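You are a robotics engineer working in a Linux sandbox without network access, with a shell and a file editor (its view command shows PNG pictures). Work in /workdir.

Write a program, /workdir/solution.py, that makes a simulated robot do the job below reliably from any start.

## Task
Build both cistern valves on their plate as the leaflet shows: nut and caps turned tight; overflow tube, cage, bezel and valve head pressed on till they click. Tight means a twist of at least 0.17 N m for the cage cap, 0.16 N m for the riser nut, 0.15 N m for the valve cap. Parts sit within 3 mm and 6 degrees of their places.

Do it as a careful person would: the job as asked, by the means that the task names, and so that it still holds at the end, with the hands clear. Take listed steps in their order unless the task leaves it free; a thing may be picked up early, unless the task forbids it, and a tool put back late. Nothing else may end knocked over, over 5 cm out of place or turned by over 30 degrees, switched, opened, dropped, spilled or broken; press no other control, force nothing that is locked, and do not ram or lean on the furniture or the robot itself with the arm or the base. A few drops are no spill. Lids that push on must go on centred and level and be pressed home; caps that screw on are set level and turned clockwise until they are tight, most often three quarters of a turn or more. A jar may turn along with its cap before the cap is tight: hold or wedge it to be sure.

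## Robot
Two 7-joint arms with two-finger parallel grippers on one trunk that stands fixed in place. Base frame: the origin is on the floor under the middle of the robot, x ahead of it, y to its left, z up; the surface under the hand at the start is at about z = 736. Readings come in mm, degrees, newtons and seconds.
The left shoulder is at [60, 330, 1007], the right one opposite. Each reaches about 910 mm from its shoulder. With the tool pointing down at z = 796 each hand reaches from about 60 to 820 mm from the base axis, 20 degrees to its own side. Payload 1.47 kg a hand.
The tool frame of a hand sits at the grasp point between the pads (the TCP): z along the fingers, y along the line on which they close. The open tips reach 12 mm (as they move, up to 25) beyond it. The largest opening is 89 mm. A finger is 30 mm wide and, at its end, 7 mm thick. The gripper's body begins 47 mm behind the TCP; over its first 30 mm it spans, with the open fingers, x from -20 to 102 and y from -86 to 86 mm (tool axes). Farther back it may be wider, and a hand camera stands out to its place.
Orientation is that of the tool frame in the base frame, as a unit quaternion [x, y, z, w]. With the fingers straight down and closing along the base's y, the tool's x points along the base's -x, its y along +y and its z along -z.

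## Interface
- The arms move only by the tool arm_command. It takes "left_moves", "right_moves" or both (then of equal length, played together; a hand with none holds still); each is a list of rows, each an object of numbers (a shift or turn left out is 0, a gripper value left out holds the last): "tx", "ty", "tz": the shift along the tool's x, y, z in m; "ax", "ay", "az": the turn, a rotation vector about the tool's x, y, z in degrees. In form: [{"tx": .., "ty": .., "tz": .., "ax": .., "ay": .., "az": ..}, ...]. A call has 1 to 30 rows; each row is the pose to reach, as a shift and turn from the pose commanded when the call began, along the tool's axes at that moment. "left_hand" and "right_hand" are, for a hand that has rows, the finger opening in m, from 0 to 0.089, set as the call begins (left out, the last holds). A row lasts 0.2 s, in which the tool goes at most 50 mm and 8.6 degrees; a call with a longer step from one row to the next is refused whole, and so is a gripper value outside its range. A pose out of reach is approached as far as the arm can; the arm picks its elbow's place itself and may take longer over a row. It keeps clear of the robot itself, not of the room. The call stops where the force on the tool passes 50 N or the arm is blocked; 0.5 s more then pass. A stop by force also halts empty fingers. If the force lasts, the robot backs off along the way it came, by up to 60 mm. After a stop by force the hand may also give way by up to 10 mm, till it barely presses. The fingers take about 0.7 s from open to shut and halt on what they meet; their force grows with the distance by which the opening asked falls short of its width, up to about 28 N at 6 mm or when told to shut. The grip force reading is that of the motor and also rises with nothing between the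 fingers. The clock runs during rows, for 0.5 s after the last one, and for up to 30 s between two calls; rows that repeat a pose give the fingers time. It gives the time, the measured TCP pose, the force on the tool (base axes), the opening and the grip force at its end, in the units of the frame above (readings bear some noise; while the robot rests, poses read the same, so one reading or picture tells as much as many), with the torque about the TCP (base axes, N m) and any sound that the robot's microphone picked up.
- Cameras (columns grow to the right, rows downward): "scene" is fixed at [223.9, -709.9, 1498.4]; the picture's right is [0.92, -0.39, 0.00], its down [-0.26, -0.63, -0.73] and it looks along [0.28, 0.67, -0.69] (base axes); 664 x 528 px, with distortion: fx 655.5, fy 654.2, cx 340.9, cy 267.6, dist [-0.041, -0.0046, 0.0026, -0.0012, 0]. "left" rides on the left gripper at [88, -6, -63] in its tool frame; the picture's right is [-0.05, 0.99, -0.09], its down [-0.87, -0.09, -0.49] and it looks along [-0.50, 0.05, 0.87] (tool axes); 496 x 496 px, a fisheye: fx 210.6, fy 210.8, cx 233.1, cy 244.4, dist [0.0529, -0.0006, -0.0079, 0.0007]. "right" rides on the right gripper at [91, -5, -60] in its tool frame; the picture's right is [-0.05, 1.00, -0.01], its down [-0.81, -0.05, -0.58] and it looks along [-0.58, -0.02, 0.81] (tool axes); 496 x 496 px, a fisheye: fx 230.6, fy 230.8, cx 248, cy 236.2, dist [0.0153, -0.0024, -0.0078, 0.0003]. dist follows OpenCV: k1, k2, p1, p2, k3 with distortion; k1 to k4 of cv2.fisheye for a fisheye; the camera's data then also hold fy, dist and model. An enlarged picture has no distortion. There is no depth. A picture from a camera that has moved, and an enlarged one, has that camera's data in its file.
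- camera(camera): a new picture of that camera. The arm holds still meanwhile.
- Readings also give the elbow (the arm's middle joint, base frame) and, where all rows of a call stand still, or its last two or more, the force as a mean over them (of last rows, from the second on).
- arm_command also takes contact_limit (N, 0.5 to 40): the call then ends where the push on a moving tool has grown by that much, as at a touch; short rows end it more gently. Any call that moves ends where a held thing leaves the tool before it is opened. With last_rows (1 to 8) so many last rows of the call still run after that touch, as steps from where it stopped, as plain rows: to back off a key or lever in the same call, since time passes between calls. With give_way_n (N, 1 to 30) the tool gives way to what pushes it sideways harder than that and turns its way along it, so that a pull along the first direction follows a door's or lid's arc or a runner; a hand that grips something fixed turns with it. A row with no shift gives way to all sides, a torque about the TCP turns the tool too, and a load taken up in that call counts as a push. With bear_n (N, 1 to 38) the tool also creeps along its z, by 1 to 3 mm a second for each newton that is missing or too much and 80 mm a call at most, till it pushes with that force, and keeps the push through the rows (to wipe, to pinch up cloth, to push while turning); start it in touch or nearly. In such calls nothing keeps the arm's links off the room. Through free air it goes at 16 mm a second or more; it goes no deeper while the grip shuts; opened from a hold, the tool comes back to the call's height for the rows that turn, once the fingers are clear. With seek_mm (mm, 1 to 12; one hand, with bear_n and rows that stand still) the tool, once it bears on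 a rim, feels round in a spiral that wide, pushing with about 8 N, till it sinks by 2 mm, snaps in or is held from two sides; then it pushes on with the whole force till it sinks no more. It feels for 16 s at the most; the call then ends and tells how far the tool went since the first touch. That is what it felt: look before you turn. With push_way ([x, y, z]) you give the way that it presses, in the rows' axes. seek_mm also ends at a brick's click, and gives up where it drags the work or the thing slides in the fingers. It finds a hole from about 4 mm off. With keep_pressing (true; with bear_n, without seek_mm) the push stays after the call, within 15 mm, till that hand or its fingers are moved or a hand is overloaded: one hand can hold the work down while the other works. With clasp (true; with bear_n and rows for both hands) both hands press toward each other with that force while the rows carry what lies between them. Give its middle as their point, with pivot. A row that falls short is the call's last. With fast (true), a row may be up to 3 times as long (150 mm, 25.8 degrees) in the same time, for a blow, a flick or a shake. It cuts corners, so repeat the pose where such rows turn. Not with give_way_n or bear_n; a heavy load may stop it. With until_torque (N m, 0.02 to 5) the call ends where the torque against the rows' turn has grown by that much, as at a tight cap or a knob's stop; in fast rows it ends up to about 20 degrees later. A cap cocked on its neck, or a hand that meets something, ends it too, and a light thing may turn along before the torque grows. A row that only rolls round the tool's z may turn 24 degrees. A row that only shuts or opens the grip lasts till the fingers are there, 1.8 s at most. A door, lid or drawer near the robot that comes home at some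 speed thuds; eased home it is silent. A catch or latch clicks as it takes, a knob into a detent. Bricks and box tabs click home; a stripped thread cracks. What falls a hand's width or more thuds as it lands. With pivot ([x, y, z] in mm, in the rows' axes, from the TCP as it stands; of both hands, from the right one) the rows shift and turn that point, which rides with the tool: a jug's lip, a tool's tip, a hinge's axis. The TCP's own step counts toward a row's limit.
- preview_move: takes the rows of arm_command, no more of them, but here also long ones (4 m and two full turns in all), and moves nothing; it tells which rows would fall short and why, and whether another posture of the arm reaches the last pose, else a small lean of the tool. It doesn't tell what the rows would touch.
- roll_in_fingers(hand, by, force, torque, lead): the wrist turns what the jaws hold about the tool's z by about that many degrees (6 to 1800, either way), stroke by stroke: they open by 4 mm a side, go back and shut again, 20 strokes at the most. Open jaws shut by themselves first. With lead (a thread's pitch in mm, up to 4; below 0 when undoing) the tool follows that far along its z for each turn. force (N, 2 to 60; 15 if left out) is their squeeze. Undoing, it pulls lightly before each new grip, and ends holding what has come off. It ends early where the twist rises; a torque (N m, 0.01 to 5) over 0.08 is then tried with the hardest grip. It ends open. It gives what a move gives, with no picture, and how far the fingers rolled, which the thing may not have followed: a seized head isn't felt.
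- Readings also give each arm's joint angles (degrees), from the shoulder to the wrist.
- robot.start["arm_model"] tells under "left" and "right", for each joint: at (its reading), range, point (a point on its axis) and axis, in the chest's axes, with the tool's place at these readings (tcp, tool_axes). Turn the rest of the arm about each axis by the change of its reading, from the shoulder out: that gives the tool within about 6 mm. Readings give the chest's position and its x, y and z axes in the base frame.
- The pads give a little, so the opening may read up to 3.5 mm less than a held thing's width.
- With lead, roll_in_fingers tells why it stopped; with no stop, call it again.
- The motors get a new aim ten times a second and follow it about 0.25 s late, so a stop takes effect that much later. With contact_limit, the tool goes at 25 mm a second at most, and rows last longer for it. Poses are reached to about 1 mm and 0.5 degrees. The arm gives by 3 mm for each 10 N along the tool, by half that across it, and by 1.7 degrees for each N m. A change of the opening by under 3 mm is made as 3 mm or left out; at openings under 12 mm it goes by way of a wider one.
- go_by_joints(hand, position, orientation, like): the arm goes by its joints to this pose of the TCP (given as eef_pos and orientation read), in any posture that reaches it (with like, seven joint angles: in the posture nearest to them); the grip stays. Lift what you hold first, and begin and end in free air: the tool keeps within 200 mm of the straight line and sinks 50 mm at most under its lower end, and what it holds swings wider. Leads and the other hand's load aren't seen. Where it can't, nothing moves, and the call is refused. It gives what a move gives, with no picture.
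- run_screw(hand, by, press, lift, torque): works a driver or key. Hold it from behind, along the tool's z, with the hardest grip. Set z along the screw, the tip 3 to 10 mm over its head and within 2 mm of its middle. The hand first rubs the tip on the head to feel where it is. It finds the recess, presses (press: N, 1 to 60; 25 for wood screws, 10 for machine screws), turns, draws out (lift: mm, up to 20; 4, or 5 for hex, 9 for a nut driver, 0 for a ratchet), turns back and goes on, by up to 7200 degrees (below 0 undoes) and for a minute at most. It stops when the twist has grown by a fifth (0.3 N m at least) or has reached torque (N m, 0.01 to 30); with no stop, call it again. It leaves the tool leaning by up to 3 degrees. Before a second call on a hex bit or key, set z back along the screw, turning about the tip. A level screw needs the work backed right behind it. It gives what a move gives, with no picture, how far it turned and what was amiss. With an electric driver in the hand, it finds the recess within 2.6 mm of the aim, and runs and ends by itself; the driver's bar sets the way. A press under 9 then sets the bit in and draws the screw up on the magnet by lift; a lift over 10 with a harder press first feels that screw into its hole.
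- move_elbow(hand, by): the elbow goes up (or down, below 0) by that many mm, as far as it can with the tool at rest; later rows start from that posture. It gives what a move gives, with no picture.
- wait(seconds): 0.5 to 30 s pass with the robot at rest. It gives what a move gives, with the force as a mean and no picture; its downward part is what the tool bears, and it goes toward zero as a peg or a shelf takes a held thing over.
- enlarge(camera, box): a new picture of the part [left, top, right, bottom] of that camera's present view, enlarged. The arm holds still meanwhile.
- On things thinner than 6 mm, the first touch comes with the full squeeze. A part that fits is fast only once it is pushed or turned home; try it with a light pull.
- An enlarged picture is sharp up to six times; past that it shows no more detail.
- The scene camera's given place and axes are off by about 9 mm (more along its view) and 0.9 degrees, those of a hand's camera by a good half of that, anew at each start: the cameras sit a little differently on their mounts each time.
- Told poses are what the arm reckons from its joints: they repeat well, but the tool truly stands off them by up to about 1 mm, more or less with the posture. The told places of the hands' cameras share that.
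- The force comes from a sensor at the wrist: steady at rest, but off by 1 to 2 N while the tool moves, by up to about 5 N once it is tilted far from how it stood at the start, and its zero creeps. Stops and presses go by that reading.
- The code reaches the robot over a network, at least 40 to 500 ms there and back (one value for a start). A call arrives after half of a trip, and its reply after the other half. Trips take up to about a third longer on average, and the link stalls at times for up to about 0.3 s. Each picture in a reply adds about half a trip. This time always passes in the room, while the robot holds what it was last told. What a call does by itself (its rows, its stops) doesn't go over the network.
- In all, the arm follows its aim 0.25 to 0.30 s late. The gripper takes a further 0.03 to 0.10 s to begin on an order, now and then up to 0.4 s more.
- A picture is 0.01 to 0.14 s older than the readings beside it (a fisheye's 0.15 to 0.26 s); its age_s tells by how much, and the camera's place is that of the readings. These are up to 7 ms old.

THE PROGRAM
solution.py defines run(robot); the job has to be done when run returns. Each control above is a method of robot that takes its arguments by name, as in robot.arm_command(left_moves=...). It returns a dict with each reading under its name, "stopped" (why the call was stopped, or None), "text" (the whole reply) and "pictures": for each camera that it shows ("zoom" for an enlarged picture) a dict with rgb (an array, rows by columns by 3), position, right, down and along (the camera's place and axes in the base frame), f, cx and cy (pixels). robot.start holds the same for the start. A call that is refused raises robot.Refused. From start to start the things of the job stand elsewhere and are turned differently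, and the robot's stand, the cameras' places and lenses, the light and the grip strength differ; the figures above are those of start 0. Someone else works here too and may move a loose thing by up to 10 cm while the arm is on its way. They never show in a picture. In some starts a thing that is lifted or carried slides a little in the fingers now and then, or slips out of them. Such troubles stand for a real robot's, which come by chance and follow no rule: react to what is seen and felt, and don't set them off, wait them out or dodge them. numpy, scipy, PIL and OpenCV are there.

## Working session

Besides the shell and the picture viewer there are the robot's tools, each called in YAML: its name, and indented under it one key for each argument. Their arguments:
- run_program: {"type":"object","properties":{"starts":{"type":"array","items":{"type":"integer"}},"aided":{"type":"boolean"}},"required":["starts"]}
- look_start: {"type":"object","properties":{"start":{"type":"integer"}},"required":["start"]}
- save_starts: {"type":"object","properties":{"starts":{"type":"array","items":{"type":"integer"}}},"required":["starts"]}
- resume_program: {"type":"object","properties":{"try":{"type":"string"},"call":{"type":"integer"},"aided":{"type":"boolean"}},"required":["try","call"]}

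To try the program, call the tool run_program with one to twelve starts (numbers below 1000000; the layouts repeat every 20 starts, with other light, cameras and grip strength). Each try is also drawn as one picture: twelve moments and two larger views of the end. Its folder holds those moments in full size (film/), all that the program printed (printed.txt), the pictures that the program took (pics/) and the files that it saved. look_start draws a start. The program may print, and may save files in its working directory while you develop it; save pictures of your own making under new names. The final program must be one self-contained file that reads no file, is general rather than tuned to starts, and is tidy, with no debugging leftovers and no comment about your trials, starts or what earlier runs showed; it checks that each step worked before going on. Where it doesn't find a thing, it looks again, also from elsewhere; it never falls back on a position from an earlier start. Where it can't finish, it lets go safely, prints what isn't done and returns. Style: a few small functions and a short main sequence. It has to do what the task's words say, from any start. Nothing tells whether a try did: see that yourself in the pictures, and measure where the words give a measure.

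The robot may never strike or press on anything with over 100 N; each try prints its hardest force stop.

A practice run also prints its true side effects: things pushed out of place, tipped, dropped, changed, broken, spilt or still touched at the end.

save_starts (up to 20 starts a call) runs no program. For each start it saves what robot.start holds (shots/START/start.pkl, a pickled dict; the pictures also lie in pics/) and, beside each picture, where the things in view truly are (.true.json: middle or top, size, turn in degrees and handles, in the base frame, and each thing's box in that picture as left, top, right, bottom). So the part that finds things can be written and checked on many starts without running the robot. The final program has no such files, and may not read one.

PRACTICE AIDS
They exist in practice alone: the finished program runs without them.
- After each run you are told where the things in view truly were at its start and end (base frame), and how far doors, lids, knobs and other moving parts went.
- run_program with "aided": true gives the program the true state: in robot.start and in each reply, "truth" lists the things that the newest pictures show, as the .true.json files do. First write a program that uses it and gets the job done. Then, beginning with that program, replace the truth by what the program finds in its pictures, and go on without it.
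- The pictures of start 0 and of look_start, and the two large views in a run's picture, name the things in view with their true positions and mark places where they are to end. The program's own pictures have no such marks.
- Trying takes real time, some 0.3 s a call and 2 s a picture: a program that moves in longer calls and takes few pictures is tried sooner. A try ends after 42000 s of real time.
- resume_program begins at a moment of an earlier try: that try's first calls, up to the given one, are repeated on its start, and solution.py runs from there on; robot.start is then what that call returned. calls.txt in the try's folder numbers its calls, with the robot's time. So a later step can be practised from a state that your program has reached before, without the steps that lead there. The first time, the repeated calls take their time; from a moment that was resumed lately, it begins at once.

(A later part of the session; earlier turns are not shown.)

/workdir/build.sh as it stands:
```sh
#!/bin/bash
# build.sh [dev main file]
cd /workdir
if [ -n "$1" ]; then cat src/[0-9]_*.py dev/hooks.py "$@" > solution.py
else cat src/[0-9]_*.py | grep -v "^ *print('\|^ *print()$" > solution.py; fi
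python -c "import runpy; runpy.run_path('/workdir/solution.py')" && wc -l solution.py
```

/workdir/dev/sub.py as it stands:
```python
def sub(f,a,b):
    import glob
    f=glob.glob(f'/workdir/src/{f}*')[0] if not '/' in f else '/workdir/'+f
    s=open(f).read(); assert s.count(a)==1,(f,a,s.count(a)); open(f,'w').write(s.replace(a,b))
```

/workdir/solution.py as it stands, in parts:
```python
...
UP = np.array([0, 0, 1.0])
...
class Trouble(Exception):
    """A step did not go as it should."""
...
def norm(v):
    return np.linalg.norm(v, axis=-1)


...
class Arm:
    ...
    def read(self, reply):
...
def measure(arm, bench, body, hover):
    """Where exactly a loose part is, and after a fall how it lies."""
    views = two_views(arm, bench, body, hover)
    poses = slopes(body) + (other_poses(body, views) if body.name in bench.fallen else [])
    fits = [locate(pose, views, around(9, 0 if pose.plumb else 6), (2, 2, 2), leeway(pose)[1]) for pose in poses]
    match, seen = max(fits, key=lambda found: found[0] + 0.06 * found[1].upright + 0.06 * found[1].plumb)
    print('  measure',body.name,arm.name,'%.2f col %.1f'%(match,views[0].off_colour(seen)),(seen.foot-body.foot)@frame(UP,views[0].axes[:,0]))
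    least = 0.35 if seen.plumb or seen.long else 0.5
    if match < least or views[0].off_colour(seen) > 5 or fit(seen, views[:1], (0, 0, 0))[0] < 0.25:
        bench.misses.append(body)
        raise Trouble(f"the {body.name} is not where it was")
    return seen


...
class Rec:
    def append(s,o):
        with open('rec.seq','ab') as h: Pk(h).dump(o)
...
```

View /tmp/m.png

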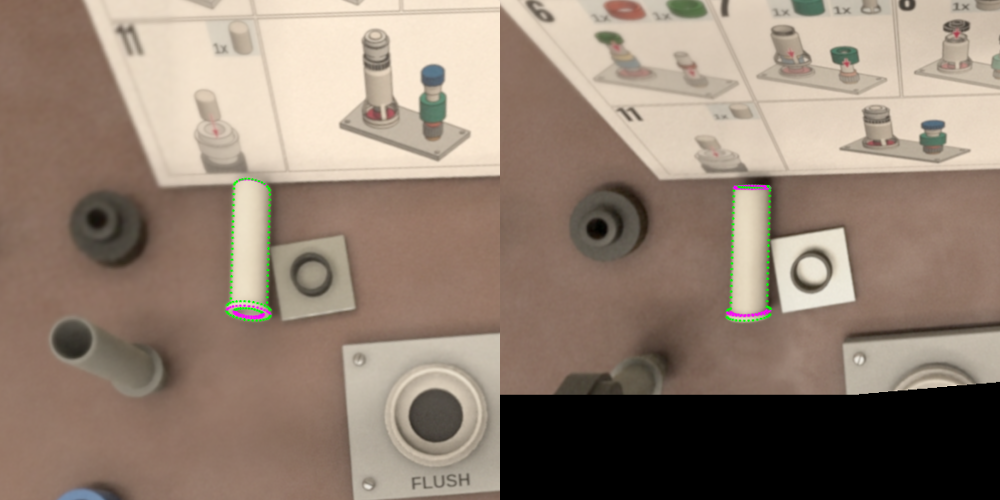

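```bash
cd /workdir; python - <<'E'
exec(open('/workdir/dev/sub.py').read())
sub('6_','''    bench.misses.append(body)
    raise Trouble(f"no way''','''    bench.misses.append(body)
    bench.clutter[norm(bench.clutter - body.middle) < 80] -= 4 * UP  # its height is only a cautious guess
    raise Trouble(f"no way''')
E
./build.sh; python -m pyflakes solution.py 2>&1 | head; grep -n "print(" solution.py; awk 'length>130' solution.py; python - <<'E'
import ast,re
s=open('/workdir/solution.py').read(); t=ast.parse(s)
for n in ast.walk(t):
    if isinstance(n,(ast.FunctionDef,ast.ClassDef)):
        if len(re.findall(r'\b'+n.name+r'\b',s))<2: print('unused',n.name)
    if isinstance(n,ast.FunctionDef):
        names=[x for x in ast.walk(n) if isinstance(x,ast.Name)]
        for v in {x.id for x in names if isinstance(x.ctx,ast.Store)}|{a.arg for a in n.args.args}:
            if v not in {x.id for x in names if isinstance(x.ctx,ast.Load)} and v not in('_','self'): print(n.name,'unused',v)
        if n.end_lineno-n.lineno>26: print('long',n.name,n.end_lineno-n.lineno)
E
sed -n '/^def grips/,/^def choose_grip/p;/^def close_on/,/^def sees_load/p;/^def put_washer_on/,/^def inspect/p;/^def find_cocked/,/^def install/p' solution.py
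```

```text
1790 solution.py
python3.13: No module named pyflakes
1665:            print(f"The {step.name} is tight at {twist:.2f} N m.")
1715:        print(f"A click is missing at the {step.name}.")
1771:            print(f"The {step.name} sits too high.")
1776:            print(f"At the {step.name}: {trouble}.")
1787:        print(f"Stopped: {trouble}. Not fitted:", ", ".join(s.name for s in LEAFLET if s.name not in bench.fitted))
    if (seen.upright or seen.name == WASHER) and seen.plumb and body.top[2] < bench.level + 50 and low.gap(bench.obstacles(body.name)) > 3:
def grips(body, hold):
    """Ways to take a part: (cost, the fingers' lean against its axis, the hand with its fingers on it)."""
    if body.upright:
        depths, shifts, leans = [hold * body.scale], ((0, 0), (7, 0), (-7, 0)), (0, 10, 20, 30, 38, -15, -25)
    elif body.standing:
        depths, shifts, leans = [body.height - 2], ((0, 0), (6, 0), (12, 0), (-13, 2)), (-37, 30, 45, 53, 59)
    else:
        depths, shifts = [35, body.height - 20] if body.long else [body.height / 2], ((0, 10), (0, 0), (-4, 0), (4, 0))
        leans = (-45, -37, -30, -55, -75, -90, -105, -120, 60, 75, 90, 105, 120, 135)
    clearance = 0.6 if body.name == WASHER and not body.upright else 2.3  # from a shallow grip the washer would spring out
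    for depth, angle, lean, (side, bite) in itertools.product(depths, range(0, 360, 10), leans, shifts):
        hand = grip_on(body, depth, angle, lean, (side, 0, bite))
        bite -= max(0, body.lowest + clearance - hand.lowest) / max(0.5, -hand.axes[2, 2])
        if hand.axes[2, 2] < -0.5 and bite > (3 - depth if body.standing else -4):
            yield 2 * abs(side) - bite + 3 * (depth - depths[0]), lean, grip_on(body, depth, angle, lean, (side, 0, bite))


def next_rest(hand, body):
    """How a part held like this is best left at the origin: upright or about to fall so, else on its side."""
    across, upright = unit(hand.axes[:, 1] * FLAT), Body(body.name, np.zeros(3), UP, body.scale)
    tilted = (upright.spun(way * tilt * across).lowered_to(0) for tilt in (0, 15, 30, 45, 60, 70) for way in (1, -1))
    for goal in itertools.chain(itertools.takewhile(lambda goal: goal.rights_itself, tilted),
                                lying(body.name, body.scale, bearing(across) + np.array([90, -90]))):
        pose = carried(hand, body, goal)
        drop, lean = (20, 74) if body.name in RUBBER else (1 if goal.rights_itself else 8, 61)
        if pose.lowest > -drop and norm(swing(-UP, pose.axes[:, 2])) < lean and goal.axis @ body.axis > -0.9:
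            return goal
    return body.moved(-body.middle).lowered_to(0)


def choose_grip(arms, bench, step, place):
def close_on(arm, body, width):
    """Shuts the fingers on a part; on rubber only so far that it keeps its shape."""
    soft, (least, most) = body.name in RUBBER, RUBBER.get(body.name, (-2.5, 4) if body.upright else (-8, 8))
    for slack in np.arange(10 if soft else 1) / 20:
        arm.grip(soft * (width - (least + most) / 2 - 0.3))
        if (-1 if soft and arm.squeeze > 7 else least - slack) < width - arm.hand.width < most + slack:
            break
        arm.grip(max(width, arm.hand.width) + 4)
    else:
        raise Trouble(f"the fingers missed the {body.name}")
    arm.holds(body)
    arm.held = replace(arm.held, foot=arm.held.foot * [1, 0, 1], axis=unit(arm.held.axis * [1, 0, 1]),
                       squash=(0, soft * (1 - (min(arm.hand.width, width - least) + 0.7) / width), 0))


def pick(arm, bench, body, hand, room):
    """Takes a loose part, unless it turns out to lie another way or slides; tells whether it did."""
    away = 25 + (body.skin[:, 2].max() - hand.lowest if body.standing else 35)
    bench.loose[body.name] = seen = measure(arm, bench, body, hand.opened(room).back(away))
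    if seen.axis @ body.axis < 0.98:
        return False
    hand = carried(hand, body, seen)
    low = replace(hand, width=2 * body.radius).opened(room)
    low = low.moved((seen.lowest - low.lowest) * UP)
    if (seen.upright or seen.name == WASHER) and seen.plumb and body.top[2] < bench.level + 50 and low.gap(bench.obstacles(body.name)) > 3:
        arm.go(hand.back(away), width=low.width)
        rise = arm.touch(low, 6)
        seen = seen.moved(rise)
        arm.go(hand.moved(rise))
    else:
        arm.go(hand.back(away - 15))
        arm.centre_on(seen.middle)
        if arm.feel(arm.aim.back(15 - away), 4, 3) and norm(arm.hand.at - hand.at) > 8:
            arm.go(hand.back(away))
            raise Trouble(f"something is in the way to the {body.name}")
    arm.centre_on(seen.middle)
    close_on(arm, seen, hand.width)
    del bench.loose[body.name]
    return lift(arm, bench)


def lift(arm, bench):
    """Lifts the gripped part; tells whether it is held well, and else puts it back."""
    hand, body = arm.hand, arm.load
    arm.go(arm.aim.moved(30 * UP))
    in_place = sees_load(arm)
    if not (in_place or arm.gripping):
        raise Trouble(f"the {body.name} did not come along")
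    if arm.hand.width < hand.width - 3 and body.name != WASHER or body.upright and not in_place:
        let_down(arm, bench, hand)
    return bool(arm.held)


def sees_load(arm):
def put_washer_on(arm, bench, step, hand):
    """The washer drags on the inlet while it is squeezed, so it is only started on it, and then pushed from above."""
    home = bench.home(step)
    rise = entry(bench, home)
    if lower(arm, hand, rise - 12, rise):
        arm.press(step.push, hand.at[2] + rise - 12)
    if arm.hand.at[2] > hand.at[2] + rise - 9 or arm.hand.width < 2 * home.radius - 2.5:  # once on, it parts the fingers
        arm.go(arm.aim.moved(30 * UP))
        raise Trouble(f"the {step.name} did not go on cleanly")
    release(arm, 30 + step.hold)
    push_on_top(arm, bench, step, home.moved(rise * UP))


def inspect(arm, bench, step, lead=-0.1):
def find_cocked(arm, bench, home):
    """Lists the part as loose if it hangs askew on top of its valve."""
    bench.fallen.add(home.name)
    seen = measure(arm, bench, home.moved(entry(bench, home) * UP), arm.aim)
    if seen.axis[2] > 0.96:
        raise Trouble(f"the {home.name} is not on top of its valve")
    bench.loose[home.name] = seen


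def find_again(arms, bench, step, tries):
    """After a mishap, looks for the part on its valve and on the table."""
    home, taken = bench.home(step), step.name not in bench.loose
    last = bench.loose.get(step.name) or arms[0].load or arms[1].load or home
    free_hands(arms, bench)
    if taken and step.name in bench.loose:
        return
    if norm((last.foot - home.foot) * FLAT) < 25 or step.name in bench.fallen and tries > 2:
        with suppress(Trouble):
            inspect(visit(arms, bench, step, anew=True), bench, step, -0.1 if last is home else max(-0.1, 0.4 - tries / 10))
            bench.loose.pop(step.name, None)
            return
        with suppress(Trouble):
            return find_cocked(visit(arms, bench, step), bench, home)
    look_for(arms, bench, step.name, last.middle)


def install(arms, bench, step):
```

```bash
cd /workdir && ls src && cat build.sh && wc -l solution.py src/* && awk 'length>125{print FILENAME": "FNR": "length}' src/*
```

```text
1_parts.py
2_vision.py
3_arm.py
4_survey.py
5_work.py
6_hands.py
7_fit.py
8_main.py
#!/bin/bash
# build.sh [dev main file]
cd /workdir
if [ -n "$1" ]; then cat src/[0-9]_*.py dev/hooks.py "$@" > solution.py
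else cat src/[0-9]_*.py | grep -v "^ *print('\|^ *print()$" > solution.py; fi
python -c "import runpy; runpy.run_path('/workdir/solution.py')" && wc -l solution.py
  1790 solution.py
   325 src/1_parts.py
   152 src/2_vision.py
   324 src/3_arm.py
   207 src/4_survey.py
   144 src/5_work.py
   305 src/6_hands.py
   239 src/7_fit.py
   107 src/8_main.py
  3593 total
src/5_work.py: 16: 126
src/6_hands.py: 129: 142
src/6_hands.py: 162: 139
src/7_fit.py: 92: 139
```

```bash
cd /workdir && grep -n "def find_cocked" -A40 src/*.py | head -80
```

```text
src/8_main.py:50:def find_cocked(arm, bench, home):
src/8_main.py-51-    """Lists the part as loose if it hangs askew on top of its valve."""
src/8_main.py-52-    bench.fallen.add(home.name)
src/8_main.py-53-    seen = measure(arm, bench, home.moved(entry(bench, home) * UP), arm.aim)
src/8_main.py-54-    if seen.axis[2] > 0.96:
src/8_main.py-55-        raise Trouble(f"the {home.name} is not on top of its valve")
src/8_main.py-56-    bench.loose[home.name] = seen
src/8_main.py-57-
src/8_main.py-58-
src/8_main.py-59-def find_again(arms, bench, step, tries):
src/8_main.py-60-    """After a mishap, looks for the part on its valve and on the table."""
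src/8_main.py-61-    home, taken = bench.home(step), step.name not in bench.loose
src/8_main.py-62-    last = bench.loose.get(step.name) or arms[0].load or arms[1].load or home
src/8_main.py-63-    free_hands(arms, bench)
src/8_main.py-64-    if taken and step.name in bench.loose:
src/8_main.py-65-        return
src/8_main.py-66-    if norm((last.foot - home.foot) * FLAT) < 25 or step.name in bench.fallen and tries > 2:
src/8_main.py-67-        with suppress(Trouble):
src/8_main.py-68-            inspect(visit(arms, bench, step, anew=True), bench, step, -0.1 if last is home else max(-0.1, 0.4 - tries / 10))
src/8_main.py-69-            bench.loose.pop(step.name, None)
src/8_main.py-70-            return
src/8_main.py-71-        with suppress(Trouble):
src/8_main.py-72-            return find_cocked(visit(arms, bench, step), bench, home)
src/8_main.py-73-    look_for(arms, bench, step.name, last.middle)
src/8_main.py-74-
src/8_main.py-75-
src/8_main.py-76-def install(arms, bench, step):
src/8_main.py-77-    """Gets one part from the table to its place, with several tries."""
src/8_main.py-78-    for tries in range(10):
src/8_main.py-79-        try:
src/8_main.py-80-            if tries:
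src/8_main.py-81-                find_again(arms, bench, step, tries)
src/8_main.py-82-            if step.name in bench.loose:
src/8_main.py-83-                put_on(fetch(arms, bench, step), bench, step)
src/8_main.py-84-            body, home = settle(arms, bench, step), bench.home(step)
src/8_main.py-85-            if body.foot[2] < home.foot[2] + 5:
src/8_main.py-86-                bench.fitted[step.name], bench.clicks = home, sum(arm.clicks for arm in arms)
src/8_main.py-87-                return
src/8_main.py-88-            print(f"The {step.name} sits too high.")
src/8_main.py-89-            if not step.torque or body.foot[2] > home.foot[2] + step.rest + 5:
src/8_main.py-90-                bench.loose[step.name] = body
```

```bash
cd /workdir && cat src/1_parts.py src/2_vision.py
```

```text
"""Builds the fill valve and the flush valve on their plate, in the leaflet's order.

Every part is a body of revolution. It is found, and later measured in the hand, by fitting its
outline to the edges in the hand cameras' pictures. Units: mm, degrees, newtons, base frame.
"""
import itertools
from contextlib import suppress
from dataclasses import dataclass, replace

import cv2
import numpy as np
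from scipy import ndimage
from scipy.interpolate import make_interp_spline
from scipy.spatial import ConvexHull, cKDTree
from scipy.spatial.transform import Rotation

UP = np.array([0, 0, 1.0])
FLAT = np.array([1, 1, 0.0])


class Trouble(Exception):
    """A step did not go as it should."""


# ---------------------------------------------------------------- geometry

def norm(v):
    return np.linalg.norm(v, axis=-1)


def unit(v):
    return v / np.maximum(norm(v), 1e-9)[..., None]


def turn(vector):
    return Rotation.from_rotvec(vector, degrees=True).as_matrix()


def turn_vector(matrix):
    return Rotation.from_matrix(matrix).as_rotvec(degrees=True)


def swing(a, b):
    """The shortest turn from direction a to direction b, as a vector."""
    axis = np.cross(a, b)
    return unit(axis) * np.degrees(np.arctan2(norm(axis), a @ b))


def heading(angle):
    return np.array([np.cos(np.radians(angle)), np.sin(np.radians(angle)), 0])


def bearing(v):
    return np.degrees(np.arctan2(v[1], v[0]))


def wrap(angle, period=360):
    return (angle + period / 2) % period - period / 2


def frame(z, x):
    y = unit(np.cross(z, x))
    return np.array([np.cross(y, unit(z)), y, unit(z)]).T


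def grid(xs, ys, zs):
    return np.stack(np.meshgrid(xs, ys, zs, indexing="ij"), -1).reshape(-1, 3)


# ---------------------------------------------------------------- the parts

class Shape:
    """A body of revolution, from closed sections of (radius, height[, chamfer]) corners.

    Apart from its outline, it may have places that it rests on when lying, and ones to keep clear of.
    """

    def __init__(self, *sections, rests_on=(), keep_clear=()):
        loops = []
        for section in sections:
            points = np.array([corner[:2] for corner in section], float)
            loop = []
            for a, b, c, corner in zip(np.roll(points, 1, 0), points, np.roll(points, -1, 0), section):
                loop += [b + corner[2] * unit(end - b) for end in (a, c)] if corner[2:] else [b]
            loops.append(np.array(loop))
        self.corner = np.vstack(loops)
        self.side = np.vstack([np.roll(loop, -1, 0) - loop for loop in loops])
        self.normal = unit(self.side)[:, ::-1] * [1, -1]
        self.last_normal = unit(np.vstack([loop - np.roll(loop, 1, 0) for loop in loops]))[:, ::-1] * [1, -1]
        self.radius, self.height = self.corner.max(0)
        self.hull = ConvexHull([*self.corner, *rests_on])
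        self.skin = np.array([r * heading(angle) + z * UP
                              for r, z in (*self.along_sides(np.ceil(norm(self.side) / 6))[1], *keep_clear)
                              for angle in np.linspace(0, 360, int(r) + 2)[1:]])
        self.symmetric = cKDTree(self.corner).query(abs(self.corner - [0, self.height]))[0].max() < 1.8

    def along_sides(self, counts):
        counts = counts.astype(int)
        side = np.repeat(np.arange(len(counts)), counts)
        share = np.concatenate([(np.arange(n) + 0.5) / max(n, 1) for n in counts])
        return side, self.corner[side] + share[:, None] * self.side[side]

    def radius_between(self, low, high):
        ends = np.sort([self.corner[:, 1], self.corner[:, 1] + self.side[:, 1]], 0)
        return self.corner[(ends[1] > low) & (ends[0] < high), 0].max()

    def hides(self, points, eye):
        """Which lines of sight from the points to the eye pass through the shape."""
        ray, start = unit(eye - points)[:, None], points[:, None]
        (r0, z0), (dr, dz) = self.corner.T, self.side.T
        dz = np.where(abs(dz) < 0.01, 0.01, dz)
        r, dr = r0 + dr / dz * (start[..., 2] - z0), dr / dz * ray[..., 2]
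        a = (ray * ray) @ FLAT - dr * dr + 1e-12
        b = (ray * start) @ FLAT - r * dr
        square = b * b - a * ((start * start) @ FLAT - r * r)
        way = (np.sqrt(abs(square)) * np.array([1, -1])[:, None, None] - b) / a
        share = (start[..., 2] + way * ray[..., 2] - z0) / dz
        return ((square > 0) & (way > 0.3) & (share > 0) & (share < 1)).any((0, 2))

    def outline(self, distance, height, count):
        """Points and tangents of the edges seen from (distance, 0, height), and which are contours."""
        angle = np.arange(count) * 2 * np.pi / count
        cos, sin = np.cos(angle), np.sin(angle)
        r, z = self.corner.T[..., None]
        one, other = [n[:, :1] * (distance * cos - r) + n[:, 1:] * (height - z) > 0
                      for n in (self.normal, self.last_normal)]
        i, j = np.nonzero((one | other) & (r > 0))
        edges = [np.c_[r[i, 0] * cos[j], r[i, 0] * sin[j], z[i, 0], -sin[j], cos[j], 0 * j, (one ^ other)[i, j]]]
        i, at = self.along_sides(np.where(self.normal[:, 0] > 0.3, norm(self.side) * count / 120, 0))
        (r, z), (dr, dz) = at.T, unit(self.side[i]).T
        cos = (r + dr / dz * (height - z)) / max(distance, 1e-6)
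        for sin in np.sqrt(abs(1 - cos * cos)) * [[1], [-1]]:
            edges.append(np.c_[r * cos, r * sin, z, dr * cos, dr * sin, dz, r > 0][abs(cos) < 1])
        edges = np.vstack(edges)
        edges = edges[~self.hides(edges[:, :3], np.array([distance, 0, height]))]
        return edges[:, :3], edges[:, 3:6], edges[:, 6] > 0


def ring(inner, outer, height, chamfer=0.8):
    return Shape([(inner, 0, chamfer), (outer, 0, chamfer), (outer, height), (inner, height)])


SHAPES = {
    "seat": Shape([(30, 6), (30, 0), (35.7, 0), (35.7, 8), (32.55, 8), (32.55, 16.15, 1.3), (28.5, 16.15, 1.8),
                   (28.5, 6.15), (19.18, 6.15)]),
    "outlet": Shape([(0, 6), (19.18, 6.15), (0, 6.15)]),
    "inlet": Shape([(0, 0), (15.2, 0), (15.2, 18.1), (8.7, 18.1), (8.7, 56.6), (6.5, 56.6), (6.5, 18), (0, 18)]),
    "cone washer": Shape([(9.25, 0, 0.6), (14.4, 0), (14.4, 5.5), (13.15, 7.55), (9.25, 7.55)]),
    "outlet seal": Shape([(11.1, 0), (27.75, 0, 1.2), (27.75, 3.7), (14.25, 3.7), (14.25, 17.1), (11.1, 17.1, 0.85)]),
    "grit filter": Shape([(0, 0), (5.55, 0, 0.9), (5.55, 11.4), (8.05, 11.4, 0.5), (8.05, 20.8), (6.5, 20.8),
                          (0, 20.8)]),
    "overflow tube": Shape([(7, 0), (10.55, 0, 0.7), (10.55, 11.8), (13.5, 11.8), (13.5, 23), (18.3, 23, 0.4),
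                            (18.3, 26.5), (13.5, 26.5), (13.5, 103.9, 1), (11.5, 103.9), (11.5, 14), (7, 14)]),
    "riser pipe": Shape([(9.15, 0, 0.85), (14.8, 0), (14.8, 3.15), (12.3, 3.15), (12.3, 90, 0.75), (9.15, 90)]),
    "half flush float": ring(14, 21.15, 25),
    "riser nut": Shape([(15.75, 0, 0.8), (19.55, 0), (19.55, 22.7, 0.9), (12.8, 22.7), (12.8, 19.6), (15.75, 19.6)]),
    "float spacer": ring(14, 17.3, 17.1),
    "float stop": ring(13.05, 16.5, 13.3),
    "full flush float": ring(14, 21.15, 17.1),
    "fill float": ring(13, 25.95, 40, 1.45),
    "valve cage": Shape([(32.6, 0, 0.6), (35.6, 0), (35.6, 10.5), (32.6, 10.5)],
                        [(22.45, 37.1), (25, 37.1), (25, 98.5), (20.85, 107.5), (20.85, 117.3), (18.3, 117.3),
                         (18.3, 102.5), (22.45, 98)], rests_on=[(45.5, 5)], keep_clear=[(53, 0), (53, 10)]),
    "valve head": Shape([(12.7, 0, 0.85), (15.85, 0), (15.85, 12.6), (18.2, 14.6), (18.2, 28.7, 0.6),
                         (15.2, 28.7, 0.5), (15.2, 18.6), (0, 18.6), (0, 13.2), (12.7, 13.2)]),
    "cage cap": Shape([(21.5, 0, 0.9), (24.95, 0), (24.95, 14.5), (13.5, 14.5), (13.5, 23.95, 0.8), (7.95, 23.95),
                       (7.95, 11.1), (21.5, 11.1)]),
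    "diaphragm": Shape([(0, 0), (14.45, 0, 1.2), (14.45, 4), (6.15, 4), (6.15, 15.2), (0, 15.2)]),
    "button bezel": Shape([(14.7, 0), (17.35, 0), (17.35, 9.3), (23.2, 11.5), (23.2, 27.2), (23.75, 27.2),
                           (23.75, 28.7), (20.5, 28.7), (20.5, 13.2), (0, 13.2), (0, 9.5), (14.7, 9.5)]),
    "valve cap": Shape([(18.75, 0, 0.8), (21.95, 0), (21.95, 17.1, 1.2), (0, 17.1), (0, 14.5), (18.75, 14.5)]),
    "ring button": ring(11.15, 19.2, 22.8),
    "centre button": Shape([(0, 0), (10.55, 0, 0.8), (10.55, 26.3, 1.3), (0, 26.3)]),
}
TINTS = {  # log red/green and log blue/green against the plate; the other parts are white, grey or black
    "outlet seal": (0.9, -0.15), "grit filter": (-0.27, -0.33), "half flush float": (-0.17, 0.33),
    "float spacer": (0.3, -1.15), "float stop": (0.6, -0.6), "full flush float": (-0.34, -0.5),
    "fill float": (-0.43, -0.07), "diaphragm": (0.9, -0.2), "valve cap": (-0.44, 0.48), "ring button": (0.17, -0.16),
}
WASHER = "cone washer"
RUBBER = {WASHER: (3.4, 4.6), "outlet seal": (3, 12)}  # by how much the fingers may squeeze them
PITCH = 2  # of the threads


@dataclass(frozen=True)
class Step:
    """One part's turn in the leaflet."""
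    name: str
    post: str  # what it is centred on
    level: float  # its lower face above the plate, once home
    hold: float  # how far below its top the fingertips reach
    rest: float = 0  # how far above home it stops by itself
    push: float = 4  # N that it may take to go home
    clicks: bool = False
    torque: float = 0  # N m, if it screws on
    neck: float = 0  # how far up inside it the bore narrows to its post


LEAFLET = [
    Step("cone washer", "inlet", 19, 6.5, 0, 10),
    Step("outlet seal", "outlet", 7, 12.5, 10, 22),
    Step("grit filter", "inlet", 45.6, 7.5, 7, 36),
    Step("overflow tube", "outlet seal", 12.6, 30, 5, 42, clicks=True),
    Step("riser pipe", "inlet", 26.6, 30),
    Step("half flush float", "overflow tube", 41, 9),
    Step("riser nut", "riser pipe", 10.6, 7, 13, torque=0.16, neck=19.6),
    Step("float spacer", "overflow tube", 66.2, 13),
    Step("float stop", "riser pipe", 33.7, 6),
    Step("full flush float", "overflow tube", 83.3, 13),
    Step("fill float", "riser pipe", 47.4, 25),
    Step("valve cage", "seat", 8.6, 45, 2, 42, clicks=True),
    Step("valve head", "riser pipe", 102.4, 16, 10.5, 42, clicks=True),
    Step("cage cap", "valve cage", 115.4, 15, 4, torque=0.17),
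    Step("diaphragm", "valve head", 121.6, 5.5),
    Step("button bezel", "cage cap", 130.5, 16, 2.5, 42, clicks=True),
    Step("valve cap", "valve head", 123.4, 6.5, 4, torque=0.15),
    Step("ring button", "button bezel", 143.8, 6),
    Step("centre button", "ring button", 143.8, 6),
]


@dataclass(frozen=True)
class Body:
    """A part at a place: the middle of its lower face, the way to its top, and the kit's size."""
    name: str
    foot: np.ndarray
    axis: np.ndarray
    scale: float
    squash: tuple = (0, 0, 0)  # which way, and by what share, the fingers flatten it

    @property
    def shape(self):
        return SHAPES[self.name]

    @property
    def height(self):
        return self.shape.height * self.scale

    @property
    def radius(self):
        return self.shape.radius * self.scale

    @property
    def middle(self):
        return self.foot + self.axis * self.height / 2

    @property
    def top(self):
        return self.foot + self.axis * self.height

    @property
    def lowest(self):
        return self.foot[2] + self.scale * (self.shape.hull.points @ [-norm(self.axis[:2]), self.axis[2]]).min()

    @property
    def long(self):
        return self.height > 60

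    @property
    def upright(self):
        return self.axis[2] > 0.8

    @property
    def rights_itself(self):
        """Whether it would fall back on its lower face if let go on the table."""
        return self.axis[2] > np.cos(np.radians(48 * self.radius / self.height))

    @property
    def standing(self):
        return abs(self.axis[2]) > 0.8

    @property
    def plumb(self):
        return abs(self.axis[2]) > 0.9999

    @property
    def reversed(self):
        return self.spun(180 * (heading(0) if self.standing else UP))

    @property
    def axes(self):
        return frame(self.axis, np.array([0.7, 0.3, 0.65]))

    @property
    def skin(self):
        return self.foot + self.scale * self.shape.skin @ self.axes.T

    def moved(self, shift, rotation=np.eye(3)):
        return replace(self, foot=rotation @ self.foot + shift, axis=rotation @ self.axis, squash=rotation @ self.squash)

    def spun(self, vector):
        return self.moved(-self.middle).moved(self.middle, turn(vector))

    def lowered_to(self, level):
        return self.moved((level - self.lowest) * UP)

    def hides(self, points, eye):
        own = self.axes / self.scale
        return self.shape.hides((points - self.foot) @ own, (eye - self.foot) @ own)

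    def outline(self, eye, count):
        axes = frame(self.axis, eye - self.foot + 1e-6)
        distance, _, height = (eye - self.foot) @ axes / self.scale
        points, tangents, contour = self.shape.outline(distance, height, count)
        axes = axes - np.outer(self.squash, unit(np.array(self.squash)) @ axes)
        return self.foot + self.scale * points @ axes.T, tangents @ axes.T, contour


@dataclass(frozen=True)
class Stencil:
    """Hides all that the body doesn't."""
    body: Body

    def hides(self, points, eye):
        return ~self.body.hides(points, eye)


def lying(name, scale, angles):
    """The part at rest on its side, with its middle over the origin and its top toward each of the angles."""
    shape = SHAPES[name]
    hull, weight = shape.hull, [0, shape.skin[:, 2].mean()]
    for (across, along, offset), ends in zip(hull.equations, hull.points[hull.simplices]):
        if across > 0.5 and np.prod((ends - weight) @ [-along, across]) < 0:
            for axis in (across * heading(angle) - along * UP for angle in angles):
                yield Body(name, -scale * (offset * UP + axis * FLAT * shape.height / 2), axis, scale)


# ---------------------------------------------------------------- seeing

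PIXEL = 0.6  # mm a pixel at which outlines are searched for


@dataclass(eq=False)
class View:
    """A pinhole picture, with the camera's place and what rides in front of it: the hand and its load."""
    image: np.ndarray
    eye: np.ndarray
    axes: np.ndarray
    focal: float
    centre: np.ndarray
    riders: list
    white: np.ndarray
    directions: np.ndarray = None

    def project(self, points):
        local = (points - self.eye) @ self.axes
        return local[..., :2] / local[..., 2:] * self.focal + self.centre

    def sample(self, image, points, outside=np.nan):
        return cv2.remap(image, self.project(points).astype("f"), None, cv2.INTER_LINEAR, borderValue=(outside,) * 3)

    def edge_map(self, near):
        """For each pixel, how clear an edge is and which way it runs (as a doubled angle)."""
        if self.directions is None:
            size = max(1, PIXEL * self.focal / ((near - self.eye) @ self.axes[:, 2]))
            image = cv2.GaussianBlur(self.image, (0, 0), 0.6 * size)
            slope = (cv2.Sobel(image, -1, 1, 0) + 1j * cv2.Sobel(image, -1, 0, 1)) * np.float32(size / 8)
            square = np.nan_to_num((slope ** 2).sum(2) * (image.mean(2) + 25) ** -2)
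            square /= abs(square) + 0.03 ** 2
            self.directions = cv2.GaussianBlur(np.dstack([square.real, square.imag]), (0, 0), size)
        return self.directions

    def shows(self, points, others=()):
        shown = (self.sample(self.image, points[None])[0, :, 0] >= 0) & ((points - self.eye) @ self.axes[:, 2] > 0)
        for thing in (*self.riders, *others):
            shown[shown] = ~thing.hides(points[shown], self.eye)
        return shown

    def outline(self, body, others=(), count=48):
        """The body's edge points that this view can show, their tangents and weights."""
        points, tangents, contour = body.outline(self.eye, count)
        shown = self.shows(points, others)
        return points[shown], tangents[shown], np.where(contour[shown], 1, 0.25)

    def edges(self, points, tangents, span):
        """The way across the outline at each point, how far off the nearest edge is, and how clear."""
        across = unit(np.cross(points - self.eye, tangents))
        step = max(span / 8, 0.6 * np.median((points - self.eye) @ self.axes[:, 2]) / self.focal)
        offsets = np.arange(-9, 10) * step
        line = points[:, None] + offsets[:, None] * across[:, None]
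        values = sum(self.sample(self.image, line + k * tangents[:, None]) for k in (-0.6, 0, 0.6)) / 3
        change = np.nan_to_num(norm(values[:, 2:] - values[:, :-2]) / (values.mean((1, 2))[:, None] + 25))
        a, b, c = change[:, :-2], change[:, 1:-1], change[:, 2:]
        peaks = b * (b >= np.maximum(a, c))
        best = np.arange(len(points)), (peaks * np.exp(-(offsets[2:-2] / span) ** 2)).argmax(1)
        fine = np.clip(0.5 * (c - a) / (2 * b - a - c + 1e-9), -1, 1)
        return across, offsets[2:-2][best[1]] + step * fine[best], np.minimum(peaks[best] / 0.08, 1) ** 2

    def tint(self, points):
        red, green, blue = np.log(np.median(np.nan_to_num(self.sample(self.image, points[None])[0]), 0) + 8)
        return np.array([red - green, blue - green])

    def off_colour(self, body, others=()):
        """How far the picture's colour is from the body's, in multiples of the usual spread."""
        points, tint = body.skin[self.shows(body.skin, (body, *others))], np.array(TINTS.get(body.name, (0.05, -0.05)))
        return norm(self.tint(points) - self.white - tint) / (0.08 + 0.25 * norm(tint)) if len(points) else 0


def mosaic(views, level):
    """Joins pictures taken from one place into one that looks straight down."""
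    eye = views[0].eye
    xs, ys = np.arange(360, -190, -PIXEL), np.arange(330, -330, -PIXEL)
    points = (grid(xs, ys, [level - eye[2]]) + eye).reshape(len(xs), len(ys), 3)
    inset = np.minimum(np.arange(496), np.arange(496)[::-1])
    feather = np.clip(np.minimum.outer(inset, inset) - 1, 0, 25).astype("f")
    image = total = 0
    for view in views:
        weight = view.sample(feather, points, 0)[..., None]
        image, total = image + weight * view.sample(view.image, points, 0), total + weight
    return View(image / np.where(total > 0, total, np.nan), eye, frame(-UP, heading(-90)), (eye[2] - level) / PIXEL,
                np.array([ys[0], xs[0]]) / PIXEL, views[0].riders, views[0].white)


def scan(body, views, shifts, others=()):
    """For each of the body's shifted places, how well the edges there run along its outline."""
    scores, total = np.zeros(len(shifts)), 10
    for view in views:
        points, tangents, weights = view.outline(body, others, 24)
        if len(points):
            way = (unit(view.project(points + tangents) - view.project(points)) @ [1, 1j]) ** 2
            found = view.sample(view.edge_map(body.middle), points + shifts[:, None], 0)
            scores -= (found[..., 0] * way.real + found[..., 1] * way.imag) @ weights
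            total += weights.sum()
    return scores / total


def search(body, views, shifts):
    """The best of the shifted places: (score, body)."""
    scores = scan(body, views, shifts)
    return scores.max(), body.moved(shifts[scores.argmax()])


def fit(body, views, shift, tilt=0, others=()):
    """Draws the outline onto the edges; gives the share of it that then lies on edges, and the body.

    Shift (to the picture's right, ahead, up) and tilt say how far off the first guess may be.
    """
    ways = np.kron(np.eye(2), frame(UP, views[0].axes[:, 0]))
    trust = ways / (np.array([*shift, tilt, tilt, tilt]) + 1e-3) ** 2 @ ways.T
    change, match = np.zeros(6), 0
    for span in (2, 1.4, 1, 0.7, 0.5, 0.5):
        matrix, vector, match, total = trust.copy(), -trust @ change, 0, 10
        for view in views:
            points, tangents, weights = view.outline(body, others)
            if len(points):
                across, offsets, clear = view.edges(points, tangents, span)
                slopes = np.c_[across, np.radians(np.cross(points - body.middle, across))]
                match, total = match + weights @ (clear * np.exp(-(offsets / 0.5) ** 2)), total + weights.sum()
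                weights = 4 * weights * clear / (1 + (3 * offsets / span) ** 2) ** 2
                matrix += slopes.T * weights @ slopes
                vector += slopes.T @ (weights * offsets)
        step = np.linalg.solve(matrix, vector)
        change, match = change + step, match / total
        axis = turn(step[3:6]) @ body.axis
        body = replace(body, foot=body.middle + step[:3] - axis * body.height / 2, axis=axis)
    return match, body


def locate(body, views, shifts, shift, tilt, others=()):
    """Fits the body where it is expected and at the likeliest of the shifted places: (match, body)."""
    scores, fits = scan(body, views, shifts, others), []
    for _ in range(5):
        best = shifts[scores.argmax()]
        scores[norm(shifts - best) < 1.3] = -1
        fits.append(fit(body.moved(best), views, shift, tilt, others))
    near, far = fit(body, views, shift, tilt, others), max(fits, key=first)
    return far if far[0] > near[0] + 0.05 else near


def around(reach, rise=0, step=1.0):
    """Shifts to all sides, and up and down."""
    ways = [step * np.arange(-(limit // step), limit // step + 1) for limit in (reach, reach, rise)]
    return grid(*ways)


def first(pair):
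    return pair[0]
```

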